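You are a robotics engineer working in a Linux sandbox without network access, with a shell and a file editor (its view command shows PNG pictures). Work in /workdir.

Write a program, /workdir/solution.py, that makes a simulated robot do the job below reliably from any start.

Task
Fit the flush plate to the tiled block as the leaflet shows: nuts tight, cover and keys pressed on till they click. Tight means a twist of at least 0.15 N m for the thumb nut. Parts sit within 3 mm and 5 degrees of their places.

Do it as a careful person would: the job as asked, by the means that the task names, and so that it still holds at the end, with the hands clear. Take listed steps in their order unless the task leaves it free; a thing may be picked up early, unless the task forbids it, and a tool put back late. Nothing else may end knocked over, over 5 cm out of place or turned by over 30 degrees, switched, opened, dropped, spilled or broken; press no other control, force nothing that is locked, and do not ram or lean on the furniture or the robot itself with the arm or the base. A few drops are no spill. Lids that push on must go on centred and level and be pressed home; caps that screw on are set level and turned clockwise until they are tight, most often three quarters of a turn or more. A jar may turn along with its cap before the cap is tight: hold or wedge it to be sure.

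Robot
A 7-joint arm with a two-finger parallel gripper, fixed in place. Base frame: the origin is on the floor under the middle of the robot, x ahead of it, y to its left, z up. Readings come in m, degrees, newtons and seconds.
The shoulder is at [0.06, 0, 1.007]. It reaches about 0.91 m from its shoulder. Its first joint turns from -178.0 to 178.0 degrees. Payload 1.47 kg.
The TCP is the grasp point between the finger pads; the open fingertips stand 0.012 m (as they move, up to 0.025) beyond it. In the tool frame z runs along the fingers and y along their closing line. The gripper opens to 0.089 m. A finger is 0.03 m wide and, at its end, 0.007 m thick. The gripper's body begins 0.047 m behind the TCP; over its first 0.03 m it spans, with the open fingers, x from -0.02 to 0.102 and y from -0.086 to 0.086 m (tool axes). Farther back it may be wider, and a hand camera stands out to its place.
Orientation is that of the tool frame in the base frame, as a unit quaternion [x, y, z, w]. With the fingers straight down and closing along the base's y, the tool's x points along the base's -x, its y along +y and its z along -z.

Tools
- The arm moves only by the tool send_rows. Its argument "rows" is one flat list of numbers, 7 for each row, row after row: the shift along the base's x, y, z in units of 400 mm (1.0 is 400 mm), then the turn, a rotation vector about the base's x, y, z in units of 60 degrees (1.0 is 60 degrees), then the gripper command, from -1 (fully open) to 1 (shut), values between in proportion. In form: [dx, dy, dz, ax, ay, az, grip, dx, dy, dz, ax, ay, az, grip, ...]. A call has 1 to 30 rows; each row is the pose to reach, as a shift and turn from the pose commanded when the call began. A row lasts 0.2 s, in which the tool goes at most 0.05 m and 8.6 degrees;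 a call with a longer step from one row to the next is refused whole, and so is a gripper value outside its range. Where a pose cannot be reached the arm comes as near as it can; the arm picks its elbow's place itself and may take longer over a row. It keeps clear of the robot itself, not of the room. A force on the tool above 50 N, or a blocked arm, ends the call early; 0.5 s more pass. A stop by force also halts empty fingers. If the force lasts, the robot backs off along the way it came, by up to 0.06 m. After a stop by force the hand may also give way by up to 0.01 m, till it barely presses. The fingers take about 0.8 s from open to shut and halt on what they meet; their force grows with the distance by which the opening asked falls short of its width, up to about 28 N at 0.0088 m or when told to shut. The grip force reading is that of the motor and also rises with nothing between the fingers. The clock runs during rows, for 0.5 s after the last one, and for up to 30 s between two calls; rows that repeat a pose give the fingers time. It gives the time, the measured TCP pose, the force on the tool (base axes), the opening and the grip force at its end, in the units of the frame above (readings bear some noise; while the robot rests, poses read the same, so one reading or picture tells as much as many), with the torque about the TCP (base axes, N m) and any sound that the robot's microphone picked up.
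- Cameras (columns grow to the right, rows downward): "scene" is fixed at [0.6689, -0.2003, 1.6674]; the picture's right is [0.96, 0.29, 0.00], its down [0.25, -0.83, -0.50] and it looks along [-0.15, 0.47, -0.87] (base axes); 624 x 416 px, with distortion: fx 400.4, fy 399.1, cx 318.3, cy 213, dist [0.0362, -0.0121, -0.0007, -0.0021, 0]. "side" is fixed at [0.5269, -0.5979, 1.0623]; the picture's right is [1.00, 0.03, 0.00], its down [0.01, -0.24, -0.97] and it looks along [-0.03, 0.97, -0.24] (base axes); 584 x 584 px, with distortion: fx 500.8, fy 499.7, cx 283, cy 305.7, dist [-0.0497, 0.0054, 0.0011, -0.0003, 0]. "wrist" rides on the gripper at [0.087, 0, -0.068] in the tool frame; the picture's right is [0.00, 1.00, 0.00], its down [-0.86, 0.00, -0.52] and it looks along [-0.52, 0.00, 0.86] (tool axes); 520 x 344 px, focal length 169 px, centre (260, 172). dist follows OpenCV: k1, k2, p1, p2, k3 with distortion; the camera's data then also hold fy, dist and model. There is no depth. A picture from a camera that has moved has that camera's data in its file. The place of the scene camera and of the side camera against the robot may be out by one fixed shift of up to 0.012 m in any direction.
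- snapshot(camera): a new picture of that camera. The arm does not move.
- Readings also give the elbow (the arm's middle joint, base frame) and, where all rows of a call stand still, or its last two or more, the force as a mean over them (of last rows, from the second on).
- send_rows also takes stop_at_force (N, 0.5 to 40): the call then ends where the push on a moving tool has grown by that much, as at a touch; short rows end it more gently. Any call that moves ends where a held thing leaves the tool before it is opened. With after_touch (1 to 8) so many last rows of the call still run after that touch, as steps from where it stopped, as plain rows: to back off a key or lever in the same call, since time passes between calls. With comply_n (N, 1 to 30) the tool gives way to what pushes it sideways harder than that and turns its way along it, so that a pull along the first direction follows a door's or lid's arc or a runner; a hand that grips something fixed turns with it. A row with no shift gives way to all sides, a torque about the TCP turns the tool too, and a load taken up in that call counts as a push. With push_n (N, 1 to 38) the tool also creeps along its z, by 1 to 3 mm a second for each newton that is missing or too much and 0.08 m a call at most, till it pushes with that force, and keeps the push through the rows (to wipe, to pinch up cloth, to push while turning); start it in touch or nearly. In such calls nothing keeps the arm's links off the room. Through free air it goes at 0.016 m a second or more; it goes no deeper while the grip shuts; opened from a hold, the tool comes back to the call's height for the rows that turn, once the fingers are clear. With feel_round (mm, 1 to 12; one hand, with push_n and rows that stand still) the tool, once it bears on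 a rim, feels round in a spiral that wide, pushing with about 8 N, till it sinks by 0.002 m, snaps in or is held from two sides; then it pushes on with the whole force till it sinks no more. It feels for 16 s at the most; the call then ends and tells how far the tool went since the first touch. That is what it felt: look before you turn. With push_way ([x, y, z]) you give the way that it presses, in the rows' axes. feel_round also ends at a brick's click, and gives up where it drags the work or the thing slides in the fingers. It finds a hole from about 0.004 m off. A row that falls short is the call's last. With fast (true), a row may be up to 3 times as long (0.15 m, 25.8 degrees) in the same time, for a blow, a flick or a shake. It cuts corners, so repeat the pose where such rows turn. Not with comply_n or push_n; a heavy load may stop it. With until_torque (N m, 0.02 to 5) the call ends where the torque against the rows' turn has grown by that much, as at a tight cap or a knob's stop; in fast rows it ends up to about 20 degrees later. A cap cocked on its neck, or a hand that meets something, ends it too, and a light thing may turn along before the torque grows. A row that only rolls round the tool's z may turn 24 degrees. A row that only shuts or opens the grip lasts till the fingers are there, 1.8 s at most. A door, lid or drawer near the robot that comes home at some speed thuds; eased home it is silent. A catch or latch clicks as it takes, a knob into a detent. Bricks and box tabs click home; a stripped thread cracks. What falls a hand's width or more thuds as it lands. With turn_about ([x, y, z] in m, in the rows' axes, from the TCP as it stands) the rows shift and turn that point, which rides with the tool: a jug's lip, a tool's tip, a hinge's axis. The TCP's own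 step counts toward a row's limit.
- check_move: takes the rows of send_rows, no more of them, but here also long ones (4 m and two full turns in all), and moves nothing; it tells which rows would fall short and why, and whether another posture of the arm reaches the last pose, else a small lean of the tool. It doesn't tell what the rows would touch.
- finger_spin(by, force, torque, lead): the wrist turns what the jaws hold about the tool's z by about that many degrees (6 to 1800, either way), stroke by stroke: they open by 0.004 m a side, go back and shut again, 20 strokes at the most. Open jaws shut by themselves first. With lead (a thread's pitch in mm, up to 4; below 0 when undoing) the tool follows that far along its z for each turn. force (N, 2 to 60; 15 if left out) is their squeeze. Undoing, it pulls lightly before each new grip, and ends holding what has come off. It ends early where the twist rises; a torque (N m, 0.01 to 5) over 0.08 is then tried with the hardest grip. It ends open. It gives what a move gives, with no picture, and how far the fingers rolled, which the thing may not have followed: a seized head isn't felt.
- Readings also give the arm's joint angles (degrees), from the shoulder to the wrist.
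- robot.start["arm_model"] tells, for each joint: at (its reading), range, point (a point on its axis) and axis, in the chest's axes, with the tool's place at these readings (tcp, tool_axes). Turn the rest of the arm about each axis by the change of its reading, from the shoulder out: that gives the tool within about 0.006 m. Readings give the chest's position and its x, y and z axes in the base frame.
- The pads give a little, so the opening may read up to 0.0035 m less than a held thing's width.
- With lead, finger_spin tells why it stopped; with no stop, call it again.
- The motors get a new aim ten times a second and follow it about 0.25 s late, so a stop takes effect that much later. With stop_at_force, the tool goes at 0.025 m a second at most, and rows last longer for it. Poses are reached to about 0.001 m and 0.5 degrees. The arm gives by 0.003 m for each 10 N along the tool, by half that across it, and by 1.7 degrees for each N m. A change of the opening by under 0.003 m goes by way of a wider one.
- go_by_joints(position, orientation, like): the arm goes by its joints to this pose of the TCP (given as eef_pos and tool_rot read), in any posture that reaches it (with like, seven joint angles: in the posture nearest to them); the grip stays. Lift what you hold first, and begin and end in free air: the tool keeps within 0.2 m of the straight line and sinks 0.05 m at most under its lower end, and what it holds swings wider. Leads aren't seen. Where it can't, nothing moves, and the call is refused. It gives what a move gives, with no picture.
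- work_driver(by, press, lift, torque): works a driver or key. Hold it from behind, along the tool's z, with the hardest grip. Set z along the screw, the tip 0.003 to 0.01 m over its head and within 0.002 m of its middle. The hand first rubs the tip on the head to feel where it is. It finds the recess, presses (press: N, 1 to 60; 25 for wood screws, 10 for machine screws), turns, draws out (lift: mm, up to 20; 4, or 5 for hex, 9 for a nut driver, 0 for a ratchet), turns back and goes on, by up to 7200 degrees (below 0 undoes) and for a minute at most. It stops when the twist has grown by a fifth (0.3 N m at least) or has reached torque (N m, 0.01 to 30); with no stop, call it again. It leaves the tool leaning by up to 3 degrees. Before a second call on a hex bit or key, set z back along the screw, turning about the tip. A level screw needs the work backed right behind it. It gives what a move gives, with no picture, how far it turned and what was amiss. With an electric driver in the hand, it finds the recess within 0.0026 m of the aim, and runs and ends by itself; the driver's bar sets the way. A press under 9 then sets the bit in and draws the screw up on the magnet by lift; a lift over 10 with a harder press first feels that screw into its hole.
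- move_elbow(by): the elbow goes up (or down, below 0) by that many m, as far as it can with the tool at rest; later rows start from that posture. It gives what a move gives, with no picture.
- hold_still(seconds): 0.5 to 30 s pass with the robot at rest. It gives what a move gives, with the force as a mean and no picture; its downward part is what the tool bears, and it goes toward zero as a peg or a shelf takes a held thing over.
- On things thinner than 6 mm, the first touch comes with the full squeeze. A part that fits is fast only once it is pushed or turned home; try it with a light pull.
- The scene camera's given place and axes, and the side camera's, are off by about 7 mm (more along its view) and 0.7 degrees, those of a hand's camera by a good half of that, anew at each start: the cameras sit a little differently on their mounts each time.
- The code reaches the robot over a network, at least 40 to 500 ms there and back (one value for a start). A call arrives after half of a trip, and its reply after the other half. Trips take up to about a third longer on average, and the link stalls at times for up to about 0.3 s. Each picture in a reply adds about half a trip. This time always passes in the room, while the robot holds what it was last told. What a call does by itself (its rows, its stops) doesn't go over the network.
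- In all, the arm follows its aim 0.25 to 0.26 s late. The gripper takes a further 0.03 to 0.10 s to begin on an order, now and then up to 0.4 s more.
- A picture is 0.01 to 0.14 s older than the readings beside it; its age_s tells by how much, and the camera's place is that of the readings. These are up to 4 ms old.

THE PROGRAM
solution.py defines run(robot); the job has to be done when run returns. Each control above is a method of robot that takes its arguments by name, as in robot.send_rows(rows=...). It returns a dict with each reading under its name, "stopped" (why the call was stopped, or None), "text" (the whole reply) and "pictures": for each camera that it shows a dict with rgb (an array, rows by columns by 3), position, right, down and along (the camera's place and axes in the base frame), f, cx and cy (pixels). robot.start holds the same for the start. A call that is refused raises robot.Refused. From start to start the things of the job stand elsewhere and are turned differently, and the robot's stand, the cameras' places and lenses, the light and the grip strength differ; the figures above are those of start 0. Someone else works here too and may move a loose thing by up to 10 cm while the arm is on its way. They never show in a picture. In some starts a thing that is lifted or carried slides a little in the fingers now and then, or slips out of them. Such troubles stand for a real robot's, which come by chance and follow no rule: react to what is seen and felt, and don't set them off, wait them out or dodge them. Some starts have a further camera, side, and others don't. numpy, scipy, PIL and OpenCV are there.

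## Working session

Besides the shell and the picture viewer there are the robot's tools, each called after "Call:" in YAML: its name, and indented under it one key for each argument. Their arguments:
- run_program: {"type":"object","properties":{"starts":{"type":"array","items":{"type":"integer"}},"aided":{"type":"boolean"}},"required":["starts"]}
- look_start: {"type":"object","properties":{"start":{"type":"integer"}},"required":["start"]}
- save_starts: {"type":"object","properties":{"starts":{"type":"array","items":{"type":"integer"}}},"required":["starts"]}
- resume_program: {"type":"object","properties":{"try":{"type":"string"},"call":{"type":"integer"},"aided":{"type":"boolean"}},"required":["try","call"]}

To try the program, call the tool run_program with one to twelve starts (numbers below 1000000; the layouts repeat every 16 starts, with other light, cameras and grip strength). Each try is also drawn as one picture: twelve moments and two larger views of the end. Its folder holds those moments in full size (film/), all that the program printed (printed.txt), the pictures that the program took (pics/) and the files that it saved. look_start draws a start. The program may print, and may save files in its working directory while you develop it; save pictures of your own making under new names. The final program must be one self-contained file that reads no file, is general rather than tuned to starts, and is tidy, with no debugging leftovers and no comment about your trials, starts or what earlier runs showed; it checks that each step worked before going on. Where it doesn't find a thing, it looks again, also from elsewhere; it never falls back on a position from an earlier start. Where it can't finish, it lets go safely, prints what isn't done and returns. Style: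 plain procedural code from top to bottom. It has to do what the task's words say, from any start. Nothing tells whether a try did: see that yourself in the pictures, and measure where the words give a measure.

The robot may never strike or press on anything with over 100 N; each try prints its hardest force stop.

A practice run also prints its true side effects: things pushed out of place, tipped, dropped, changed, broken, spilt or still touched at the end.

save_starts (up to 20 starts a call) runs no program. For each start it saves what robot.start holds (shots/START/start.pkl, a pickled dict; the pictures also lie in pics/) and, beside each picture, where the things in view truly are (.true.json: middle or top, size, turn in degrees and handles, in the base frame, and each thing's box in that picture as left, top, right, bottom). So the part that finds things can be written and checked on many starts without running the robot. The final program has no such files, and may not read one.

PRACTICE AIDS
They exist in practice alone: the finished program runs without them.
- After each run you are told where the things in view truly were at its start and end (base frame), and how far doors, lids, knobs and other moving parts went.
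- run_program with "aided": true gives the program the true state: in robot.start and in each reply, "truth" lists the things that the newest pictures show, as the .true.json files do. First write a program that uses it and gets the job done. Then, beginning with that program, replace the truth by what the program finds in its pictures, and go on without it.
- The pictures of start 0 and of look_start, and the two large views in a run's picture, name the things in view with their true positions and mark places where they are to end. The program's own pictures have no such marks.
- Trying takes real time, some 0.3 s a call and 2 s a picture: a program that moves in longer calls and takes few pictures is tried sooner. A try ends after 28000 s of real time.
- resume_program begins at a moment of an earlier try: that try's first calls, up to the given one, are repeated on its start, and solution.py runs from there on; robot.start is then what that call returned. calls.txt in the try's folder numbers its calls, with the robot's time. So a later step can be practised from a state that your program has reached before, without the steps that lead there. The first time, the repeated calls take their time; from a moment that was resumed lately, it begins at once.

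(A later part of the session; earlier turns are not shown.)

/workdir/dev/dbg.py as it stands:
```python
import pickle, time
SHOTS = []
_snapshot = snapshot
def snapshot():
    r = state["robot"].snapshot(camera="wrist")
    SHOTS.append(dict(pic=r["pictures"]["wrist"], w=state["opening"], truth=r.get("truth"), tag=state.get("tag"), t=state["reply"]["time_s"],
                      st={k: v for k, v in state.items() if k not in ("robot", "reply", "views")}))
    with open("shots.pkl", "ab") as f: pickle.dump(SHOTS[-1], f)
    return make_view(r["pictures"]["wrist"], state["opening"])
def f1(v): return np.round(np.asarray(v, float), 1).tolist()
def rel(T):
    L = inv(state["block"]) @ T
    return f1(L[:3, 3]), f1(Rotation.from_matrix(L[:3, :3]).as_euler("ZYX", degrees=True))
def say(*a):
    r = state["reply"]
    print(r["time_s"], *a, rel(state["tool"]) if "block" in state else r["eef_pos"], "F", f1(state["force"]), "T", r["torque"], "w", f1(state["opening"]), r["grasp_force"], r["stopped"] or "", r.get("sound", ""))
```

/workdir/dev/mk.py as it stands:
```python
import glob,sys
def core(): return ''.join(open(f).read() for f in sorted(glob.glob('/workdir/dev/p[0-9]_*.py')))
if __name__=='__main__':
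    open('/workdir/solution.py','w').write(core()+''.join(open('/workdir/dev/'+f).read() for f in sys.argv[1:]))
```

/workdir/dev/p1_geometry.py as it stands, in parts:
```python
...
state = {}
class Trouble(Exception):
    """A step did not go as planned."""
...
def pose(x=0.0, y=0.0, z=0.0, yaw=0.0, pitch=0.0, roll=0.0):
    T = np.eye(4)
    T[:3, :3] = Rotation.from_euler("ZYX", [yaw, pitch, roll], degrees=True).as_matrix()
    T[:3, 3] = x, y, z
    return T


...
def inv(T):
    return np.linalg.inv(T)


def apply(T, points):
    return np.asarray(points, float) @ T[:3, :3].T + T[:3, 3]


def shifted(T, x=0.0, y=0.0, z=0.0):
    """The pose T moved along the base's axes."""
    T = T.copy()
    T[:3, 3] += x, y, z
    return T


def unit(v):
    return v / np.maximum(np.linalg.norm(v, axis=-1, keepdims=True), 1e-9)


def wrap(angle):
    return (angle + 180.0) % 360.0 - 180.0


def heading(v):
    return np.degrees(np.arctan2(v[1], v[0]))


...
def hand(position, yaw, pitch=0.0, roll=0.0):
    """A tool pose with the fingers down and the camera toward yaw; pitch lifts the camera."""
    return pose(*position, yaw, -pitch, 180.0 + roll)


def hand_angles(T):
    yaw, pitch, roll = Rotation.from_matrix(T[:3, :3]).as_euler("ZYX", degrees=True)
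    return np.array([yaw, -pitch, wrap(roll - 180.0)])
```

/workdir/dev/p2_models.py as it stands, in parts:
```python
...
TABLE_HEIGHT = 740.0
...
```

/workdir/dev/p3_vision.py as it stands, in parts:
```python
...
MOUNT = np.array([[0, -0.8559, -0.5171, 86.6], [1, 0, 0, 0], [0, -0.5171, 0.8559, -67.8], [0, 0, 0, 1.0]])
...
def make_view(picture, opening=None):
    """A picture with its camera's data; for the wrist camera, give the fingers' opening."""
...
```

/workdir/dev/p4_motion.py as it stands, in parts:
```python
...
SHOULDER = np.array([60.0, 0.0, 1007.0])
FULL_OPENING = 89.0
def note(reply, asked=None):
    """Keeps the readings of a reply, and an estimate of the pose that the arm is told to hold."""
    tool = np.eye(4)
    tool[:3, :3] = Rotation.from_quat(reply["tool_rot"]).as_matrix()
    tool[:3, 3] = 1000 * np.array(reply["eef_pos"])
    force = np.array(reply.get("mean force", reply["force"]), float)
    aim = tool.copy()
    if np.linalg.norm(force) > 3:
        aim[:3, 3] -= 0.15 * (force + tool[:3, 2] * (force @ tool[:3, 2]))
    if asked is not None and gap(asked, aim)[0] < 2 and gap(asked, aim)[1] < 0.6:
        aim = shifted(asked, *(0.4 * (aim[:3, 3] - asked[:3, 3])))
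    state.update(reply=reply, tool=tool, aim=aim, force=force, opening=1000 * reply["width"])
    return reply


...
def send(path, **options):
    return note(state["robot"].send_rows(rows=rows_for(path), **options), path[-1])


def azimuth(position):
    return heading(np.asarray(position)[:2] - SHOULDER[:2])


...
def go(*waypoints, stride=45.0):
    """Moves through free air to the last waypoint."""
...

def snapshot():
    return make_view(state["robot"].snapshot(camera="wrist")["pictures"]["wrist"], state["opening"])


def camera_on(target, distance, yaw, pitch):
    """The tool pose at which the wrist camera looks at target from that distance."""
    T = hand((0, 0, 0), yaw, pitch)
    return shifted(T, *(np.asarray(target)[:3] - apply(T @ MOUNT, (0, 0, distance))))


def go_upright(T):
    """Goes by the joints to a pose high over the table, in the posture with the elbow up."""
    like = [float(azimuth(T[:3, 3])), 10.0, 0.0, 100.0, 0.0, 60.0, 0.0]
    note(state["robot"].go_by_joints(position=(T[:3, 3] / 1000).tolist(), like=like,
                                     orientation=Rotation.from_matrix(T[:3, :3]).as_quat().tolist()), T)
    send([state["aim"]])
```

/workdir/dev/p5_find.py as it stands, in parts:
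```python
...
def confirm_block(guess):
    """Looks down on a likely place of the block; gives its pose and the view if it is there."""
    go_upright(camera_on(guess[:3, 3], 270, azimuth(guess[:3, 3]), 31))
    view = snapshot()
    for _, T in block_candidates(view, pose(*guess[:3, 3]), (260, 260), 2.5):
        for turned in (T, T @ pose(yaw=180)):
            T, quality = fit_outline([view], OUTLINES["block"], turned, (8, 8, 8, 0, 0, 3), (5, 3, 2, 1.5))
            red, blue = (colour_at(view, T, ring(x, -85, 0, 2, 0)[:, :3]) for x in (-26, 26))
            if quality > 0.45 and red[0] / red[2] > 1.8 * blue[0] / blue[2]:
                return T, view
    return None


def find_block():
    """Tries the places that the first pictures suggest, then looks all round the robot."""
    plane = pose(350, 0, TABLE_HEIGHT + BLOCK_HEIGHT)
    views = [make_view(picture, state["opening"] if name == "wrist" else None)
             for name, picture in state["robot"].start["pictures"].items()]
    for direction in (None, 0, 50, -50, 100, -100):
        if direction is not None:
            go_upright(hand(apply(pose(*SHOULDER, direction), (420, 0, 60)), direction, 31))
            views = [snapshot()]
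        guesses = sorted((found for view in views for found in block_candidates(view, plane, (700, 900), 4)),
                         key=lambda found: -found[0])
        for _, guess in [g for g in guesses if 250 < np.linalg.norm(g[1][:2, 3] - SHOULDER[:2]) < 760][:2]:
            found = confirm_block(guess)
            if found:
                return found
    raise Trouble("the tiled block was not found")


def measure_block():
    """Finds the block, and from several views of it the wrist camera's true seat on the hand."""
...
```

View /tmp/a.png

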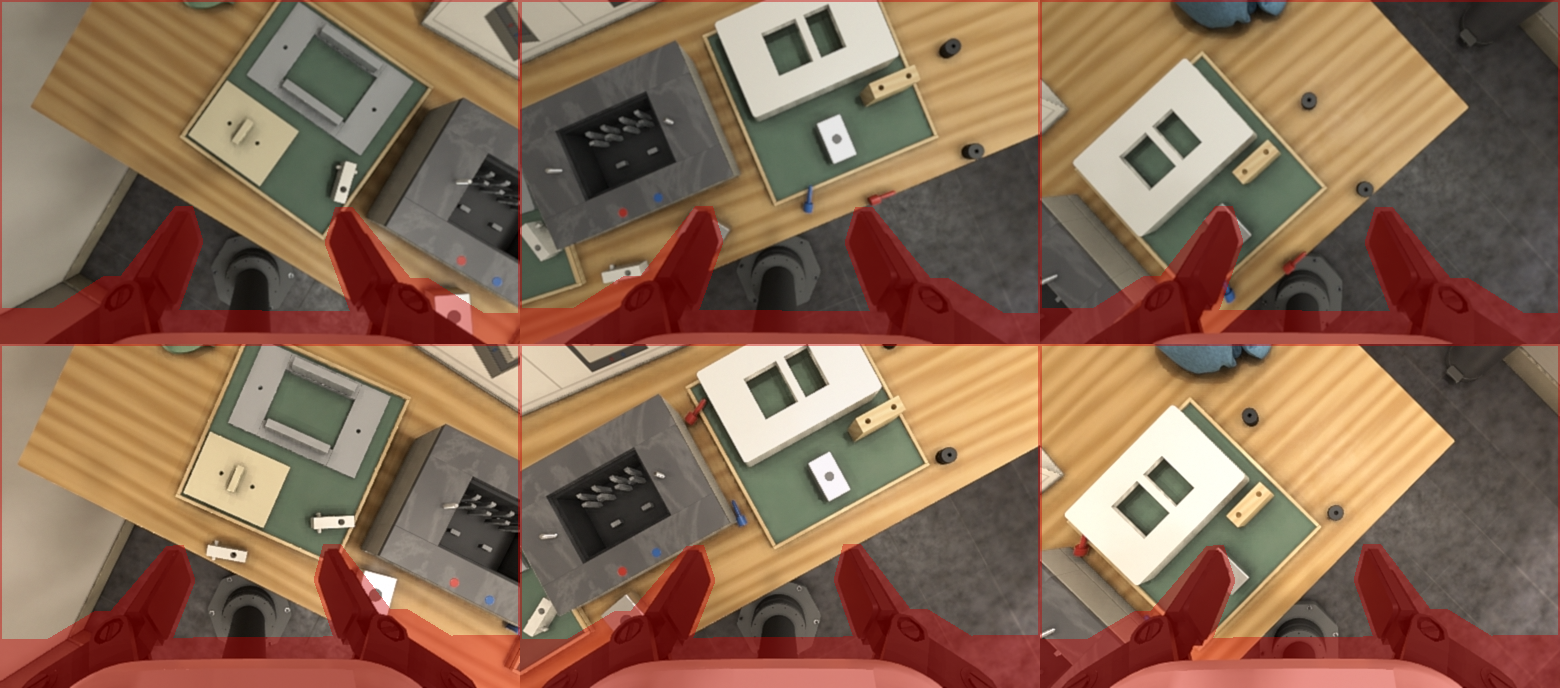

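```bash
cd /workdir/dev && python3 - <<'EOF'
import re
s=open('p4_motion.py').read()
s=s.replace('''    tool[:3, 3] = 1000 * np.array(reply["eef_pos"])
''','''    tool[:3, 3] = 1000 * np.array(reply["eef_pos"]) + np.mean(state["offsets"], 0)
''')
s=s.replace('''def snapshot():
    return make_view(state["robot"].snapshot(camera="wrist")["pictures"]["wrist"], state["opening"])
''','''def snapshot():
    """A wrist picture. Its camera data also tell the steady offset of the readings from it."""
    view = make_view(state["robot"].snapshot(camera="wrist")["pictures"]["wrist"], state["opening"])
    state["offsets"].append(view["tool"][:3, 3] - 1000 * np.array(state["reply"]["eef_pos"]))
    return view
''')
a=s.index('def go_upright'); 
s=s[:a]+'''def arm_at(joints):
    """The tool's pose at these joint angles, with a point on each joint's axis and the axis."""
    start = state["robot"].start
    model = start["arm_model"]
    T, points, axes = pose(*(1000 * np.array(start["chest position"]))), [], []
    for angle, at, point, axis in zip(joints, model["at"], 1000 * np.array(model["point"]), np.array(model["axis"])):
        points.append(apply(T, point))
        axes.append(T[:3, :3] @ axis)
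        turn = np.eye(4)
        turn[:3, :3] = cv2.Rodrigues(np.radians(angle - at) * axis)[0]
        turn[:3, 3] = point - turn[:3, :3] @ point
        T = T @ turn
    tool = np.eye(4)
    tool[:3] = np.c_[np.array(model["tool_axes"]).T, 1000 * np.array(model["tcp"])]
    return T @ tool, np.array(points), np.array(axes)


def posture_for(T):
    """Joint angles with the elbow up that reach T with room to spare, or None."""
    outward = azimuth(T[:3, 3])
    joints = np.array([outward, 20.0, 0.0, 100.0, 0.0, 60.0, -wrap(hand_angles(T)[0] - outward)])
    joints[5] -= 57 * T[:2, 2] @ unit(T[:2, 3] - SHOULDER[:2])
    moving = [0, 1, 3, 4, 5, 6]
    for _ in range(25):
        tool, points, axes = arm_at(joints)
        error = np.r_[(T[:3, 3] - tool[:3, 3]) / 300, cv2.Rodrigues(T[:3, :3] @ tool[:3, :3].T)[0].ravel()]
        if np.linalg.norm(error) < 0.003:
            low, high = np.array(state["robot"].start["arm_model"]["range"]).T
            stretch = np.linalg.norm(points[5] - SHOULDER)
            fine = (joints > low + 15).all() and (joints < high - 15).all() and abs(joints[4]) < 100
            return joints if fine and 190 < stretch < 642 and points[5, 2] > TABLE_HEIGHT + 110 else None
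        slope = np.c_[np.cross(axes, tool[:3, 3] - points) / 300, axes][moving].T
        step = np.degrees(np.linalg.solve(slope.T @ slope + 1e-3 * np.eye(6), slope.T @ error))
        joints[moving] += step * min(1, 25 / abs(step).max())
    return None


def pose_over(target, distance):
    """A pose within reach from which the wrist camera looks down on target."""
    for pitch, outward in itertools.product((31, 15, 0, 45, -15), (0, -60, 60, -120)):
        T = camera_on(target, distance, azimuth(target), pitch)
        T = shifted(T, *(outward * unit(target[:2] - SHOULDER[:2])), target[2] + distance - (T @ MOUNT)[2, 3])
        if posture_for(T) is not None:
            return T
    raise Trouble("a place is out of the camera's reach")


def go_upright(T):
    """Goes by the joints to a pose high over the table, in the posture with the elbow up."""
    note(state["robot"].go_by_joints(position=(T[:3, 3] / 1000).tolist(), like=posture_for(T).tolist(),
                                     orientation=Rotation.from_matrix(T[:3, :3]).as_quat().tolist()), T)
    send([state["aim"]])


'''
open('p4_motion.py','w').write(s)
s=open('p5_find.py').read()
s=s.replace("go_upright(camera_on(guess[:3, 3], 270, azimuth(guess[:3, 3]), 31))","go_upright(pose_over(guess[:3, 3], 270))")
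s=s.replace("go_upright(hand(apply(pose(*SHOULDER, direction), (420, 0, 60)), direction, 31))","go_upright(pose_over(apply(pose(*SHOULDER, direction), (500, 0, -250)), 400))")
open('p5_find.py','w').write(s)
s=open('dbg.py').read()
a=s.index('def snapshot'); b=s.index('def f1')
s=s[:a]+'''def snapshot():
    r = state["robot"].snapshot(camera="wrist")
    rec = dict(pic=r["pictures"]["wrist"], w=state["opening"], truth=r.get("truth"), tag=state.get("tag"), t=state["reply"]["time_s"], eef=state["reply"]["eef_pos"],
                      st={k: v for k, v in state.items() if k in ("mount", "calibrated", "block", "table", "grey", "tool", "aim", "grip", "opening", "parts", "fixtures", "mounted")})
    with open("shots.pkl", "ab") as f: pickle.dump(rec, f)
    class Again:
        def snapshot(self, camera): return r
    robot, state["robot"] = state["robot"], Again()
    view = _snapshot(); state["robot"] = robot
    state["truth"] = r.get("truth")
    return view
'''+s[b:]
open('dbg.py','w').write(s)
EOF
cat > x2.py <<'EOF'
def run(robot):
    state.update(robot=robot, mount=MOUNT, calibrated=False, grip=FULL_OPENING, offsets=[np.zeros(3)])
    note(robot.start)
    q = measure_block()
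    B = state["block"]; M = inv(MOUNT) @ state["mount"]
    print("block", f1(B[:3, 3]-np.mean(state["offsets"],0)), round(heading(B[:, 0]), 2), "q %.2f" % q)
    state["tag"] = "survey"; T = {}
    for x in (-300, -60, 190, 420):
        go(pose_over(apply(B, (x, -130, -46)), 280)); snapshot()
        for t in state["truth"]: T[t["name"], tuple(t["centre"])] = t
    state["tag"] = "look"
    L = [t for t in T.values() if t["name"].split()[-1] in ("rocker", "rod", "nut", "key", "plate", "frame")]
    for t in sorted(L, key=lambda t: -apply(inv(B), np.array(t["centre"]) * 1000)[0]):
        go(pose_over(np.r_[np.array(t["centre"][:2]) * 1000, 740], 230)); snapshot()
EOF
python3 mk.py dbg.py x2.py
```

```text
(no output)
```

Call:
run_program:
  starts: [17,18,20,21,24,25,27,28,29,30,31,22]
  aided: true

```text
start 17: the program ran to its end; ended at 49 s after 43 calls; force stops 0; side effects: none; picture: runs/009_start17/film.png
truly, at the start (base frame, m): rocker middle [0.319, 0.096, 0.748], turned -179.0 degrees; push rod middle [0.381, -0.4, 0.753], turned -8.0 degrees; rocker middle [0.349, -0.029, 0.748], turned -7.0 degrees; push rod middle [0.297, -0.569, 0.747], turned -79.0 degrees; guide plate middle [0.393, 0.24, 0.754], turned -88.0 degrees; mounting frame middle [0.538, 0.187, 0.753], turned -88.0 degrees; thumb nut middle [0.297, -0.365, 0.745], turned 27.0 degrees; thumb nut middle [0.377, -0.359, 0.751], turned 20.0 degrees; cover plate middle [0.53, -0.4, 0.758], turned -90.0 degrees; large flush key middle [0.334, -0.196, 0.748], turned -35.0 degrees; small flush key middle [0.546, -0.594, 0.748], turned -113.0 degrees; tiled block middle [0.49, -0.105, 0.769], turned -90.0 degrees; key board middle [0.47, -0.4, 0.758], turned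 -90.0 degrees; flush plate leaflet middle [0.79, -0.159, 0.873], turned -95.0 degrees; rocker board middle [0.476, 0.185, 0.744], turned -88.0 degrees
truly, at the end (base frame, m): rocker middle [0.319, 0.096, 0.748], turned -179.0 degrees; push rod middle [0.381, -0.4, 0.753], turned -8.0 degrees; rocker middle [0.349, -0.029, 0.748], turned -7.0 degrees; push rod middle [0.297, -0.569, 0.747], turned -79.0 degrees; guide plate middle [0.393, 0.24, 0.754], turned -88.0 degrees; mounting frame middle [0.538, 0.187, 0.753], turned -88.0 degrees; thumb nut middle [0.297, -0.365, 0.745], turned 27.0 degrees; thumb nut middle [0.377, -0.359, 0.751], turned 20.0 degrees; cover plate middle [0.53, -0.4, 0.758], turned -90.0 degrees; large flush key middle [0.334, -0.196, 0.748], turned -35.0 degrees; small flush key middle [0.546, -0.594, 0.748], turned -113.0 degrees; rocker board middle [0.476, 0.185, 0.744], turned -88.0 degrees; fingertip towel middle [0.63, 0.461, 0.763], its own corners [[0.686, 0.445, 0.743], [0.642, 0.358, 0.743], [0.577, 0.372, 0.743], [0.708, 0.495, 0.743]], 27% lying open; tiled block middle [0.49, -0.105, 0.769], turned -90.0 degrees; fingertip towel middle [0.804, 0.429, 0.759], its own corners [[0.825, 0.505, 0.743], [0.896, 0.424, 0.743], [0.684, 0.367, 0.743], [0.814, 0.486, 0.769]], 33% lying open
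block [490.0, -105.0, 786.1] -89.95 q 0.96

start 18: the program crashed; ended at 10 s after 6 calls; force stops 0; side effects: none; picture: runs/009_start18/film.png
truly, at the start (base frame, m): rocker middle [0.145, 0.494, 0.748], turned 10.0 degrees; push rod middle [0.593, 0.12, 0.753], turned 169.0 degrees; rocker middle [0.272, 0.431, 0.748], turned 86.0 degrees; push rod middle [0.494, 0.122, 0.747], turned 115.0 degrees; guide plate middle [0.117, 0.645, 0.754], turned -45.0 degrees; mounting frame middle [0.259, 0.704, 0.753], turned -45.0 degrees; thumb nut middle [0.398, 0.234, 0.745], turned 176.0 degrees; thumb nut middle [0.57, 0.084, 0.745], turned -67.0 degrees; cover plate middle [0.693, 0.269, 0.758], turned -45.0 degrees; large flush key middle [0.528, 0.228, 0.754], turned -45.0 degrees; small flush key middle [0.582, 0.175, 0.754], turned -45.0 degrees; rocker board middle [0.215, 0.66, 0.744], turned -45.0 degrees
truly, at the end (base frame, m): rocker middle [0.145, 0.494, 0.748], turned 10.0 degrees; push rod middle [0.593, 0.12, 0.753], turned 169.0 degrees; rocker middle [0.272, 0.431, 0.748], turned 86.0 degrees; push rod middle [0.494, 0.122, 0.747], turned 115.0 degrees; guide plate middle [0.117, 0.645, 0.754], turned -45.0 degrees; mounting frame middle [0.259, 0.704, 0.753], turned -45.0 degrees; thumb nut middle [0.398, 0.234, 0.745], turned 176.0 degrees; thumb nut middle [0.57, 0.084, 0.745], turned -67.0 degrees; cover plate middle [0.693, 0.269, 0.758], turned -45.0 degrees; large flush key middle [0.528, 0.228, 0.754], turned -45.0 degrees; small flush key middle [0.582, 0.175, 0.754], turned -45.0 degrees; tiled block middle [0.456, 0.449, 0.769], turned -45.0 degrees; key board middle [0.651, 0.226, 0.758], turned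 -45.0 degrees; flush plate leaflet middle [0.659, 0.676, 0.873], turned -55.0 degrees; rocker board middle [0.215, 0.66, 0.744], turned -45.0 degrees
Traceback (most recent call last):
  File "solution.py", line 518, in run
    q = measure_block()
  File "solution.py", line 484, in measure_block
    go(camera_on(apply(block, (x, -10, 0)), distance, outward + yaw, pitch))
    ~~^^^^^^^^^^^^^^^^^^^^^^^^^^^^^^^^^^^^^^^^^^^^^^^^^^^^^^^^^^^^^^^^^^^^^^
  File "solution.py", line 365, in go
    raise Trouble("the arm did not get where it was sent (%s)" % (reply["stopped"] or "out of reach"))
<run_path>.Trouble: the arm did not get where it was sent (out of reach)

start 20: the program ran to its end; ended at 69 s after 43 calls; force stops 0; side effects: none; picture: runs/009_start20/film.png
truly, at the start (base frame, m): rocker middle [0.266, 0.402, 0.754], turned -46.0 degrees; push rod middle [0.785, -0.089, 0.747], turned 14.0 degrees; rocker middle [0.43, 0.176, 0.748], turned -11.0 degrees; push rod middle [0.696, -0.012, 0.753], turned 38.0 degrees; guide plate middle [0.191, 0.479, 0.754], turned -46.0 degrees; mounting frame middle [0.335, 0.536, 0.753], turned -46.0 degrees; thumb nut middle [0.533, 0.017, 0.745], turned -136.0 degrees; thumb nut middle [0.823, -0.024, 0.745], turned 43.0 degrees; cover plate middle [0.764, 0.127, 0.758], turned -45.0 degrees; large flush key middle [0.503, 0.11, 0.748], turned -56.0 degrees; small flush key middle [0.653, 0.033, 0.754], turned -45.0 degrees
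truly, at the end (base frame, m): rocker middle [0.266, 0.402, 0.754], turned -46.0 degrees; push rod middle [0.785, -0.089, 0.747], turned 14.0 degrees; rocker middle [0.43, 0.176, 0.748], turned -11.0 degrees; push rod middle [0.696, -0.012, 0.753], turned 38.0 degrees; guide plate middle [0.191, 0.479, 0.754], turned -46.0 degrees; mounting frame middle [0.335, 0.536, 0.753], turned -46.0 degrees; thumb nut middle [0.533, 0.017, 0.745], turned -136.0 degrees; thumb nut middle [0.823, -0.024, 0.745], turned 43.0 degrees; cover plate middle [0.764, 0.127, 0.758], turned -45.0 degrees; large flush key middle [0.503, 0.11, 0.748], turned -56.0 degrees; small flush key middle [0.653, 0.033, 0.754], turned -45.0 degrees; rocker board middle [0.29, 0.493, 0.744], turned -46.0 degrees; fingertip towel middle [0.226, 0.807, 0.763], its own corners [[0.277, 0.835, 0.743], [0.307, 0.743, 0.743], [0.252, 0.706, 0.743], [0.257, 0.886, 0.743]], 27% lying open; tiled block middle [0.527, 0.308, 0.769], turned -45.0 degrees
block [526.8, 307.4, 785.6] -44.99 q 0.96

start 21: the program ran to its end; ended at 55 s after 43 calls; force stops 0; side effects: none; picture: runs/009_start21/film.png
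truly, at the start (base frame, m): rocker middle [0.281, 0.279, 0.748], turned 126.0 degrees; push rod middle [0.739, -0.025, 0.747], turned -106.0 degrees; rocker middle [0.045, 0.454, 0.748], turned 48.0 degrees; push rod middle [0.46, 0.124, 0.753], turned 12.0 degrees; guide plate middle [0.11, 0.535, 0.754], turned -47.0 degrees; mounting frame middle [0.254, 0.589, 0.753], turned -47.0 degrees; thumb nut middle [0.676, -0.133, 0.745], turned -178.0 degrees; thumb nut middle [0.571, -0.022, 0.751], turned -157.0 degrees; cover plate middle [0.654, 0.159, 0.758], turned -46.0 degrees; large flush key middle [0.555, 0.075, 0.754], turned 4.0 degrees; small flush key middle [0.33, 0.221, 0.748], turned 147.0 degrees; tiled block middle [0.421, 0.343, 0.769], turned -45.0 degrees; key board middle [0.611, 0.117, 0.758], turned -46.0 degrees
truly, at the end (base frame, m): rocker middle [0.281, 0.279, 0.748], turned 126.0 degrees; push rod middle [0.739, -0.025, 0.747], turned -106.0 degrees; rocker middle [0.045, 0.454, 0.748], turned 48.0 degrees; push rod middle [0.46, 0.124, 0.753], turned 12.0 degrees; guide plate middle [0.11, 0.535, 0.754], turned -47.0 degrees; mounting frame middle [0.254, 0.589, 0.753], turned -47.0 degrees; thumb nut middle [0.676, -0.133, 0.745], turned -178.0 degrees; thumb nut middle [0.571, -0.022, 0.751], turned -157.0 degrees; cover plate middle [0.654, 0.159, 0.758], turned -46.0 degrees; large flush key middle [0.555, 0.075, 0.754], turned 4.0 degrees; small flush key middle [0.33, 0.221, 0.748], turned 147.0 degrees; rocker board middle [0.209, 0.547, 0.744], turned -47.0 degrees; fingertip towel middle [0.12, 0.842, 0.763], its own corners [[0.171, 0.87, 0.743], [0.201, 0.778, 0.743], [0.146, 0.742, 0.743], [0.151, 0.922, 0.743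]], 27% lying open; tiled block middle [0.421, 0.343, 0.769], turned -45.0 degrees
truly, parts that move: teal mailer front wall turns from 90 (shut) to 0 (open) degrees: 0 at the start, 0 to 0 on the way, 0 at the end; teal mailer right front ear turns from 90 (shut) to 0 (open) degrees: -0 at the start, -0 to -0 on the way, -0 at the end; teal mailer left front ear turns from 90 (shut) to 0 (open) degrees: -0 at the start, -0 to -0 on the way, -0 at the end
block [420.7, 342.9, 786.2] -44.98 q 0.95

start 24: the program ran to its end; ended at 47 s after 43 calls; force stops 0; side effects: none; picture: runs/009_start24/film.png
truly, at the start (base frame, m): rocker middle [0.373, 0.231, 0.748], turned 99.0 degrees; push rod middle [0.608, -0.001, 0.747], turned 66.0 degrees; rocker middle [0.401, 0.39, 0.754], turned 170.0 degrees; push rod middle [0.442, -0.248, 0.753], turned 151.0 degrees; guide plate middle [0.41, 0.522, 0.754], turned -89.0 degrees; mounting frame middle [0.554, 0.465, 0.753], turned -89.0 degrees; thumb nut middle [0.582, -0.353, 0.745], turned -10.0 degrees; thumb nut middle [0.451, -0.378, 0.745], turned 65.0 degrees; cover plate middle [0.575, -0.151, 0.758], turned -90.0 degrees; large flush key middle [0.384, 0.155, 0.748], turned 170.0 degrees; small flush key middle [0.39, 0.038, 0.748], turned -164.0 degrees; tiled block middle [0.54, 0.145, 0.769], turned -90.0 degrees; rocker board middle [0.492, 0.465, 0.744], turned -89.0 degrees
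truly, at the end (base frame, m): rocker middle [0.373, 0.231, 0.748], turned 99.0 degrees; push rod middle [0.608, -0.001, 0.747], turned 66.0 degrees; rocker middle [0.401, 0.39, 0.754], turned 170.0 degrees; push rod middle [0.442, -0.248, 0.753], turned 151.0 degrees; guide plate middle [0.41, 0.522, 0.754], turned -89.0 degrees; mounting frame middle [0.554, 0.465, 0.753], turned -89.0 degrees; thumb nut middle [0.582, -0.353, 0.745], turned -10.0 degrees; thumb nut middle [0.451, -0.378, 0.745], turned 65.0 degrees; cover plate middle [0.575, -0.151, 0.758], turned -90.0 degrees; large flush key middle [0.384, 0.155, 0.748], turned 170.0 degrees; small flush key middle [0.39, 0.038, 0.748], turned -164.0 degrees; rocker board middle [0.492, 0.465, 0.744], turned -89.0 degrees; fingertip towel middle [0.68, 0.711, 0.763], its own corners [[0.736, 0.695, 0.743], [0.692, 0.608, 0.743], [0.627, 0.622, 0.743], [0.758, 0.745, 0.743]], 27% lying open; tiled block middle [0.54, 0.145, 0.769], turned -90.0 degrees
truly, parts that move: teal mailer front wall turns from 90 (shut) to 0 (open) degrees: 0 at the start, 0 to 0 on the way, 0 at the end
block [539.9, 145.1, 786.0] -90.04 q 0.96

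start 25: the program ran to its end; ended at 54 s after 43 calls; force stops 0; side effects: none; picture: runs/009_start25/film.png
truly, at the start (base frame, m): rocker middle [0.156, 0.488, 0.748], turned -132.0 degrees; push rod middle [0.704, 0.063, 0.753], turned 59.0 degrees; rocker middle [0.392, 0.294, 0.748], turned 117.0 degrees; push rod middle [0.586, 0.104, 0.756], turned -14.0 degrees; guide plate middle [0.195, 0.574, 0.754], turned -45.0 degrees; mounting frame middle [0.337, 0.634, 0.753], turned -45.0 degrees; thumb nut middle [0.59, 0.054, 0.745], turned 105.0 degrees; thumb nut middle [0.613, 0.009, 0.745], turned -176.0 degrees; cover plate middle [0.764, 0.198, 0.758], turned -45.0 degrees; large flush key middle [0.461, 0.221, 0.748], turned 97.0 degrees; small flush key middle [0.769, -0.07, 0.748], turned 56.0 degrees
truly, at the end (base frame, m): rocker middle [0.156, 0.488, 0.748], turned -132.0 degrees; push rod middle [0.704, 0.063, 0.753], turned 59.0 degrees; rocker middle [0.392, 0.294, 0.748], turned 117.0 degrees; push rod middle [0.586, 0.104, 0.756], turned -14.0 degrees; guide plate middle [0.195, 0.574, 0.754], turned -45.0 degrees; mounting frame middle [0.337, 0.634, 0.753], turned -45.0 degrees; thumb nut middle [0.59, 0.054, 0.745], turned 105.0 degrees; thumb nut middle [0.613, 0.009, 0.745], turned -176.0 degrees; cover plate middle [0.764, 0.198, 0.758], turned -45.0 degrees; large flush key middle [0.461, 0.221, 0.748], turned 97.0 degrees; small flush key middle [0.769, -0.07, 0.748], turned 56.0 degrees; rocker board middle [0.293, 0.59, 0.744], turned -45.0 degrees; fingertip towel middle [0.226, 0.877, 0.763], its own corners [[0.277, 0.906, 0.743], [0.307, 0.813, 0.743], [0.252, 0.777, 0.743], [0.257, 0.957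, 0.743]], 27% lying open; tiled block middle [0.527, 0.378, 0.769], turned -45.0 degrees
truly, parts that move: teal mailer front wall turns from 90 (shut) to 0 (open) degrees: 0 at the start, 0 to 0 on the way, 0 at the end; teal mailer right front ear turns from 90 (shut) to 0 (open) degrees: -0 at the start, -0 to -0 on the way, -0 at the end
block [526.8, 378.4, 785.8] -44.99 q 0.96

start 27: the program ran to its end; ended at 51 s after 43 calls; force stops 0; side effects: none; picture: runs/009_start27/film.png
truly, at the start (base frame, m): rocker middle [0.188, 0.334, 0.748], turned -134.0 degrees; push rod middle [0.522, -0.042, 0.747], turned 112.0 degrees; rocker middle [0.291, 0.241, 0.748], turned -100.0 degrees; push rod middle [0.625, 0.321, 0.756], turned -29.0 degrees; guide plate middle [0.105, 0.531, 0.754], turned -47.0 degrees; mounting frame middle [0.25, 0.585, 0.753], turned -47.0 degrees; thumb nut middle [0.727, -0.026, 0.745], turned -131.0 degrees; thumb nut middle [0.661, -0.149, 0.745], turned -133.0 degrees; cover plate middle [0.658, 0.163, 0.758], turned -45.0 degrees; large flush key middle [0.718, -0.11, 0.748], turned 148.0 degrees; small flush key middle [0.393, 0.169, 0.748], turned 41.0 degrees; key board middle [0.615, 0.12, 0.758], turned -45.0 degrees
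truly, at the end (base frame, m): rocker middle [0.188, 0.334, 0.748], turned -134.0 degrees; push rod middle [0.522, -0.042, 0.747], turned 112.0 degrees; rocker middle [0.291, 0.241, 0.748], turned -100.0 degrees; push rod middle [0.625, 0.321, 0.756], turned -29.0 degrees; guide plate middle [0.105, 0.531, 0.754], turned -47.0 degrees; mounting frame middle [0.25, 0.585, 0.753], turned -47.0 degrees; thumb nut middle [0.727, -0.026, 0.745], turned -131.0 degrees; thumb nut middle [0.661, -0.149, 0.745], turned -133.0 degrees; cover plate middle [0.658, 0.163, 0.758], turned -45.0 degrees; large flush key middle [0.718, -0.11, 0.748], turned 148.0 degrees; small flush key middle [0.393, 0.169, 0.748], turned 41.0 degrees; rocker board middle [0.204, 0.543, 0.744], turned -47.0 degrees; tiled block middle [0.421, 0.343, 0.769], turned -45.0 degrees; fingertip towel middle [0.12, 0.842, 0.763], its own corners [[0.171, 0.87, 0.743], [0.201, 0.778, 0.743], [0.146, 0.742, 0.743], [0.151, 0.922, 0.743]], 27% lying open
block [420.8, 343.0, 785.8] -45.07 q 0.95

start 28: the program ran to its end; ended at 51 s after 43 calls; force stops 0; side effects: none; picture: runs/009_start28/film.png
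truly, at the start (base frame, m): rocker middle [0.263, 0.318, 0.748], turned 170.0 degrees; push rod middle [0.783, 0.067, 0.747], turned 92.0 degrees; rocker middle [0.076, 0.478, 0.748], turned 33.0 degrees; push rod middle [0.751, 0.023, 0.747], turned 89.0 degrees; guide plate middle [0.156, 0.56, 0.754], turned -44.0 degrees; mounting frame middle [0.297, 0.621, 0.753], turned -44.0 degrees; thumb nut middle [0.719, 0.013, 0.745], turned -77.0 degrees; thumb nut middle [0.414, 0.139, 0.745], turned -120.0 degrees; cover plate middle [0.693, 0.198, 0.758], turned -45.0 degrees; large flush key middle [0.382, 0.225, 0.748], turned 169.0 degrees; small flush key middle [0.532, 0.032, 0.748], turned 36.0 degrees; tiled block middle [0.456, 0.378, 0.769], turned -45.0 degrees; key board middle [0.651, 0.156, 0.758], turned -45.0 degrees
truly, at the end (base frame, m): rocker middle [0.263, 0.318, 0.748], turned 170.0 degrees; push rod middle [0.783, 0.067, 0.747], turned 92.0 degrees; rocker middle [0.076, 0.478, 0.748], turned 33.0 degrees; push rod middle [0.751, 0.023, 0.747], turned 89.0 degrees; guide plate middle [0.156, 0.56, 0.754], turned -44.0 degrees; mounting frame middle [0.297, 0.621, 0.753], turned -44.0 degrees; thumb nut middle [0.719, 0.013, 0.745], turned -77.0 degrees; thumb nut middle [0.414, 0.139, 0.745], turned -120.0 degrees; cover plate middle [0.693, 0.198, 0.758], turned -45.0 degrees; large flush key middle [0.382, 0.225, 0.748], turned 169.0 degrees; small flush key middle [0.532, 0.032, 0.748], turned 36.0 degrees; rocker board middle [0.254, 0.577, 0.744], turned -44.0 degrees; tiled block middle [0.456, 0.378, 0.769], turned -45.0 degrees; fingertip towel middle [0.155, 0.877, 0.763], its own corners [[0.206, 0.906, 0.743], [0.236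, 0.813, 0.743], [0.181, 0.777, 0.743], [0.186, 0.957, 0.743]], 27% lying open
block [456.1, 378.1, 786.6] -45.15 q 0.95

start 29: the program ran to its end; ended at 59 s after 43 calls; force stops 0; side effects: none; picture: runs/009_start29/film.png
truly, at the start (base frame, m): rocker middle [0.333, 0.458, 0.754], turned 74.0 degrees; push rod middle [0.694, 0.323, 0.752], turned -128.0 degrees; rocker middle [0.168, 0.464, 0.748], turned 61.0 degrees; push rod middle [0.564, 0.22, 0.747], turned 130.0 degrees; guide plate middle [0.217, 0.565, 0.754], turned -42.0 degrees; mounting frame middle [0.357, 0.632, 0.753], turned -42.0 degrees; thumb nut middle [0.737, -0.063, 0.745], turned 134.0 degrees; thumb nut middle [0.887, 0.069, 0.745], turned -102.0 degrees; cover plate middle [0.764, 0.198, 0.758], turned -45.0 degrees; large flush key middle [0.36, 0.334, 0.748], turned 147.0 degrees; small flush key middle [0.653, 0.104, 0.754], turned -45.0 degrees
truly, at the end (base frame, m): rocker middle [0.333, 0.458, 0.754], turned 74.0 degrees; push rod middle [0.694, 0.323, 0.752], turned -128.0 degrees; rocker middle [0.168, 0.464, 0.748], turned 61.0 degrees; push rod middle [0.564, 0.22, 0.747], turned 130.0 degrees; guide plate middle [0.217, 0.565, 0.754], turned -42.0 degrees; mounting frame middle [0.357, 0.632, 0.753], turned -42.0 degrees; thumb nut middle [0.737, -0.063, 0.745], turned 134.0 degrees; thumb nut middle [0.887, 0.069, 0.745], turned -102.0 degrees; cover plate middle [0.764, 0.198, 0.758], turned -45.0 degrees; large flush key middle [0.36, 0.334, 0.748], turned 147.0 degrees; small flush key middle [0.653, 0.104, 0.754], turned -45.0 degrees; rocker board middle [0.315, 0.586, 0.744], turned -42.0 degrees; fingertip towel middle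 [0.226, 0.877, 0.763], its own corners [[0.277, 0.906, 0.743], [0.307, 0.813, 0.743], [0.252, 0.777, 0.743], [0.257, 0.957, 0.743]], 27% lying open; tiled block middle [0.527, 0.378, 0.769], turned -45.0 degrees
block [526.7, 378.3, 785.9] -45.01 q 0.95

start 30: the program crashed; ended at 34 s after 24 calls; force stops 0; side effects: none; picture: runs/009_start30/film.png
truly, at the start (base frame, m): rocker middle [0.328, -0.185, 0.748], turned -158.0 degrees; push rod middle [0.305, -0.585, 0.747], turned -143.0 degrees; rocker middle [0.346, 0.045, 0.754], turned 73.0 degrees; push rod middle [0.427, -0.52, 0.753], turned 151.0 degrees; guide plate middle [0.355, 0.15, 0.754], turned -85.0 degrees; mounting frame middle [0.502, 0.104, 0.753], turned -85.0 degrees; thumb nut middle [0.363, -0.649, 0.745], turned 113.0 degrees; thumb nut middle [0.518, -0.693, 0.745], turned -49.0 degrees; cover plate middle [0.53, -0.5, 0.758], turned -90.0 degrees; large flush key middle [0.385, -0.412, 0.754], turned -90.0 degrees; small flush key middle [0.315, -0.275, 0.748], turned 94.0 degrees; key board middle [0.47, -0.5, 0.758], turned -90.0 degrees
truly, at the end (base frame, m): rocker middle [0.328, -0.185, 0.748], turned -158.0 degrees; push rod middle [0.305, -0.585, 0.747], turned -143.0 degrees; rocker middle [0.346, 0.045, 0.754], turned 73.0 degrees; push rod middle [0.427, -0.52, 0.753], turned 151.0 degrees; guide plate middle [0.355, 0.15, 0.754], turned -85.0 degrees; mounting frame middle [0.502, 0.104, 0.753], turned -85.0 degrees; thumb nut middle [0.363, -0.649, 0.745], turned 113.0 degrees; thumb nut middle [0.518, -0.693, 0.745], turned -49.0 degrees; cover plate middle [0.53, -0.5, 0.758], turned -90.0 degrees; large flush key middle [0.385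, -0.412, 0.754], turned -90.0 degrees; small flush key middle [0.315, -0.275, 0.748], turned 94.0 degrees; key board middle [0.47, -0.5, 0.758], turned -90.0 degrees; blue pyjama top middle [0.674, -0.749, 0.769], its own corners (two of the hem, then the upper outer ends) [[0.722, -0.769, 0.742], [0.657, -0.764, 0.741], [0.589, -0.77, 0.741], [0.739, -0.712, 0.741]], the middle of its top edge [0.619, -0.735, 0.762], 20% lying open; tiled block middle [0.49, -0.205, 0.769], turned -90.0 degrees
block [490.0, -205.2, 785.7] -90.01 q 0.97
Traceback (most recent call last):
  File "solution.py", line 528, in run
    go(pose_over(np.r_[np.array(t["centre"][:2]) * 1000, 740], 230)); snapshot()
    ~~^^^^^^^^^^^^^^^^^^^^^^^^^^^^^^^^^^^^^^^^^^^^^^^^^^^^^^^^^^^^^^
  File "solution.py", line 365, in go
    raise Trouble("the arm did not get where it was sent (%s)" % (reply["stopped"] or "out of reach"))
<run_path>.Trouble: the arm did not get where it was sent (out of reach)

start 31: the program ran to its end; ended at 56 s after 43 calls; force stops 0; side effects: none; picture: runs/009_start31/film.png
truly, at the start (base frame, m): rocker middle [0.288, 0.229, 0.748], turned 157.0 degrees; push rod middle [0.561, 0.102, 0.753], turned -83.0 degrees; rocker middle [0.187, 0.377, 0.754], turned -177.0 degrees; push rod middle [0.45, 0.013, 0.747], turned -103.0 degrees; guide plate middle [0.108, 0.479, 0.754], turned -41.0 degrees; mounting frame middle [0.246, 0.549, 0.753], turned -41.0 degrees; thumb nut middle [0.513, 0.11, 0.751], turned 71.0 degrees; thumb nut middle [0.554, -0.069, 0.745], turned 15.0 degrees; cover plate middle [0.702, 0.133, 0.758], turned -46.0 degrees; large flush key middle [0.821, -0.035, 0.748], turned -65.0 degrees; small flush key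 middle [0.735, -0.145, 0.748], turned -48.0 degrees; tiled block middle [0.456, 0.308, 0.769], turned -45.0 degrees; key board middle [0.659, 0.091, 0.758], turned -46.0 degrees
truly, at the end (base frame, m): rocker middle [0.288, 0.229, 0.748], turned 157.0 degrees; push rod middle [0.561, 0.102, 0.753], turned -83.0 degrees; rocker middle [0.187, 0.377, 0.754], turned -177.0 degrees; push rod middle [0.45, 0.013, 0.747], turned -103.0 degrees; guide plate middle [0.108, 0.479, 0.754], turned -41.0 degrees; mounting frame middle [0.246, 0.549, 0.753], turned -41.0 degrees; thumb nut middle [0.513, 0.11, 0.751], turned 71.0 degrees; thumb nut middle [0.554, -0.069, 0.745], turned 15.0 degrees; cover plate middle [0.702, 0.133, 0.758], turned -46.0 degrees; large flush key middle [0.821, -0.035, 0.748], turned -65.0 degrees; small flush key middle [0.735, -0.145, 0.748], turned -48.0 degrees; rocker board middle [0.205, 0.502, 0.744], turned -41.0 degrees; fingertip towel middle [0.155, 0.807, 0.763], its own corners [[0.206, 0.835, 0.743], [0.236, 0.743, 0.743], [0.181, 0.706, 0.743], [0.186, 0.886, 0.743]], 27% lying open; tiled block middle [0.456, 0.308, 0.769], turned -45.0 degrees
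block [456.1, 307.6, 786.0] -44.94 q 0.95

start 22: the program ran to its end; ended at 59 s after 43 calls; force stops 0; side effects: none; picture: runs/009_start22/film.png
truly, at the start (base frame, m): rocker middle [0.306, 0.364, 0.748], turned 34.0 degrees; push rod middle [0.566, 0.038, 0.747], turned -136.0 degrees; rocker middle [0.306, 0.501, 0.754], turned -31.0 degrees; push rod middle [0.521, 0.141, 0.75], turned -71.0 degrees; guide plate middle [0.18, 0.609, 0.754], turned -50.0 degrees; mounting frame middle [0.327, 0.657, 0.753], turned -50.0 degrees; thumb nut middle [0.681, -0.063, 0.745], turned -129.0 degrees; thumb nut middle [0.813, 0.029, 0.745], turned -172.0 degrees; cover plate middle [0.728, 0.233, 0.758], turned -45.0 degrees; large flush key middle [0.412, 0.271, 0.748], turned 170.0 degrees; small flush key middle [0.617, 0.139, 0.754], turned -45.0 degrees; tiled block middle [0.491, 0.414, 0.769], turned -45.0 degrees; key board middle [0.686, 0.191, 0.758], turned -45.0 degrees
truly, at the end (base frame, m): rocker middle [0.306, 0.364, 0.748], turned 34.0 degrees; push rod middle [0.566, 0.038, 0.747], turned -136.0 degrees; rocker middle [0.306, 0.501, 0.754], turned -31.0 degrees; push rod middle [0.521, 0.141, 0.75], turned -71.0 degrees; guide plate middle [0.18, 0.609, 0.754], turned -50.0 degrees; mounting frame middle [0.327, 0.657, 0.753], turned -50.0 degrees; thumb nut middle [0.681, -0.063, 0.745], turned -129.0 degrees; thumb nut middle [0.813, 0.029, 0.745], turned -172.0 degrees; cover plate middle [0.728, 0.233, 0.758], turned -45.0 degrees; large flush key middle [0.412, 0.271, 0.748], turned 170.0 degrees; small flush key middle [0.617, 0.139, 0.754], turned -45.0 degrees; rocker board middle [0.28, 0.617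, 0.744], turned -50.0 degrees; fingertip towel middle [0.191, 0.913, 0.763], its own corners [[0.241, 0.941, 0.743], [0.272, 0.849, 0.743], [0.216, 0.812, 0.743], [0.222, 0.992, 0.743]], 27% lying open; tiled block middle [0.491, 0.414, 0.769], turned -45.0 degrees
block [491.6, 413.6, 785.9] -45.0 q 0.94
```

```bash
cd /workdir/runs; cat 009*/printed.txt | cut -c1-200
```

```text
block [490.0, -105.0, 786.1] -89.95 q 0.96
Traceback (most recent call last):
  File "solution.py", line 518, in run
    q = measure_block()
  File "solution.py", line 484, in measure_block
    go(camera_on(apply(block, (x, -10, 0)), distance, outward + yaw, pitch))
    ~~^^^^^^^^^^^^^^^^^^^^^^^^^^^^^^^^^^^^^^^^^^^^^^^^^^^^^^^^^^^^^^^^^^^^^^
  File "solution.py", line 365, in go
    raise Trouble("the arm did not get where it was sent (%s)" % (reply["stopped"] or "out of reach"))
<run_path>.Trouble: the arm did not get where it was sent (out of reach)
block [526.8, 307.4, 785.6] -44.99 q 0.96
block [420.7, 342.9, 786.2] -44.98 q 0.95
block [491.6, 413.6, 785.9] -45.0 q 0.94
block [539.9, 145.1, 786.0] -90.04 q 0.96
block [526.8, 378.4, 785.8] -44.99 q 0.96
block [420.8, 343.0, 785.8] -45.07 q 0.95
block [456.1, 378.1, 786.6] -45.15 q 0.95
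block [526.7, 378.3, 785.9] -45.01 q 0.95
block [490.0, -205.2, 785.7] -90.01 q 0.97
Traceback (most recent call last):
  File "solution.py", line 528, in run
    go(pose_over(np.r_[np.array(t["centre"][:2]) * 1000, 740], 230)); snapshot()
    ~~^^^^^^^^^^^^^^^^^^^^^^^^^^^^^^^^^^^^^^^^^^^^^^^^^^^^^^^^^^^^^^
  File "solution.py", line 365, in go
    raise Trouble("the arm did not get where it was sent (%s)" % (reply["stopped"] or "out of reach"))
<run_path>.Trouble: the arm did not get where it was sent (out of reach)
block [456.1, 307.6, 786.0] -44.94 q 0.95
```

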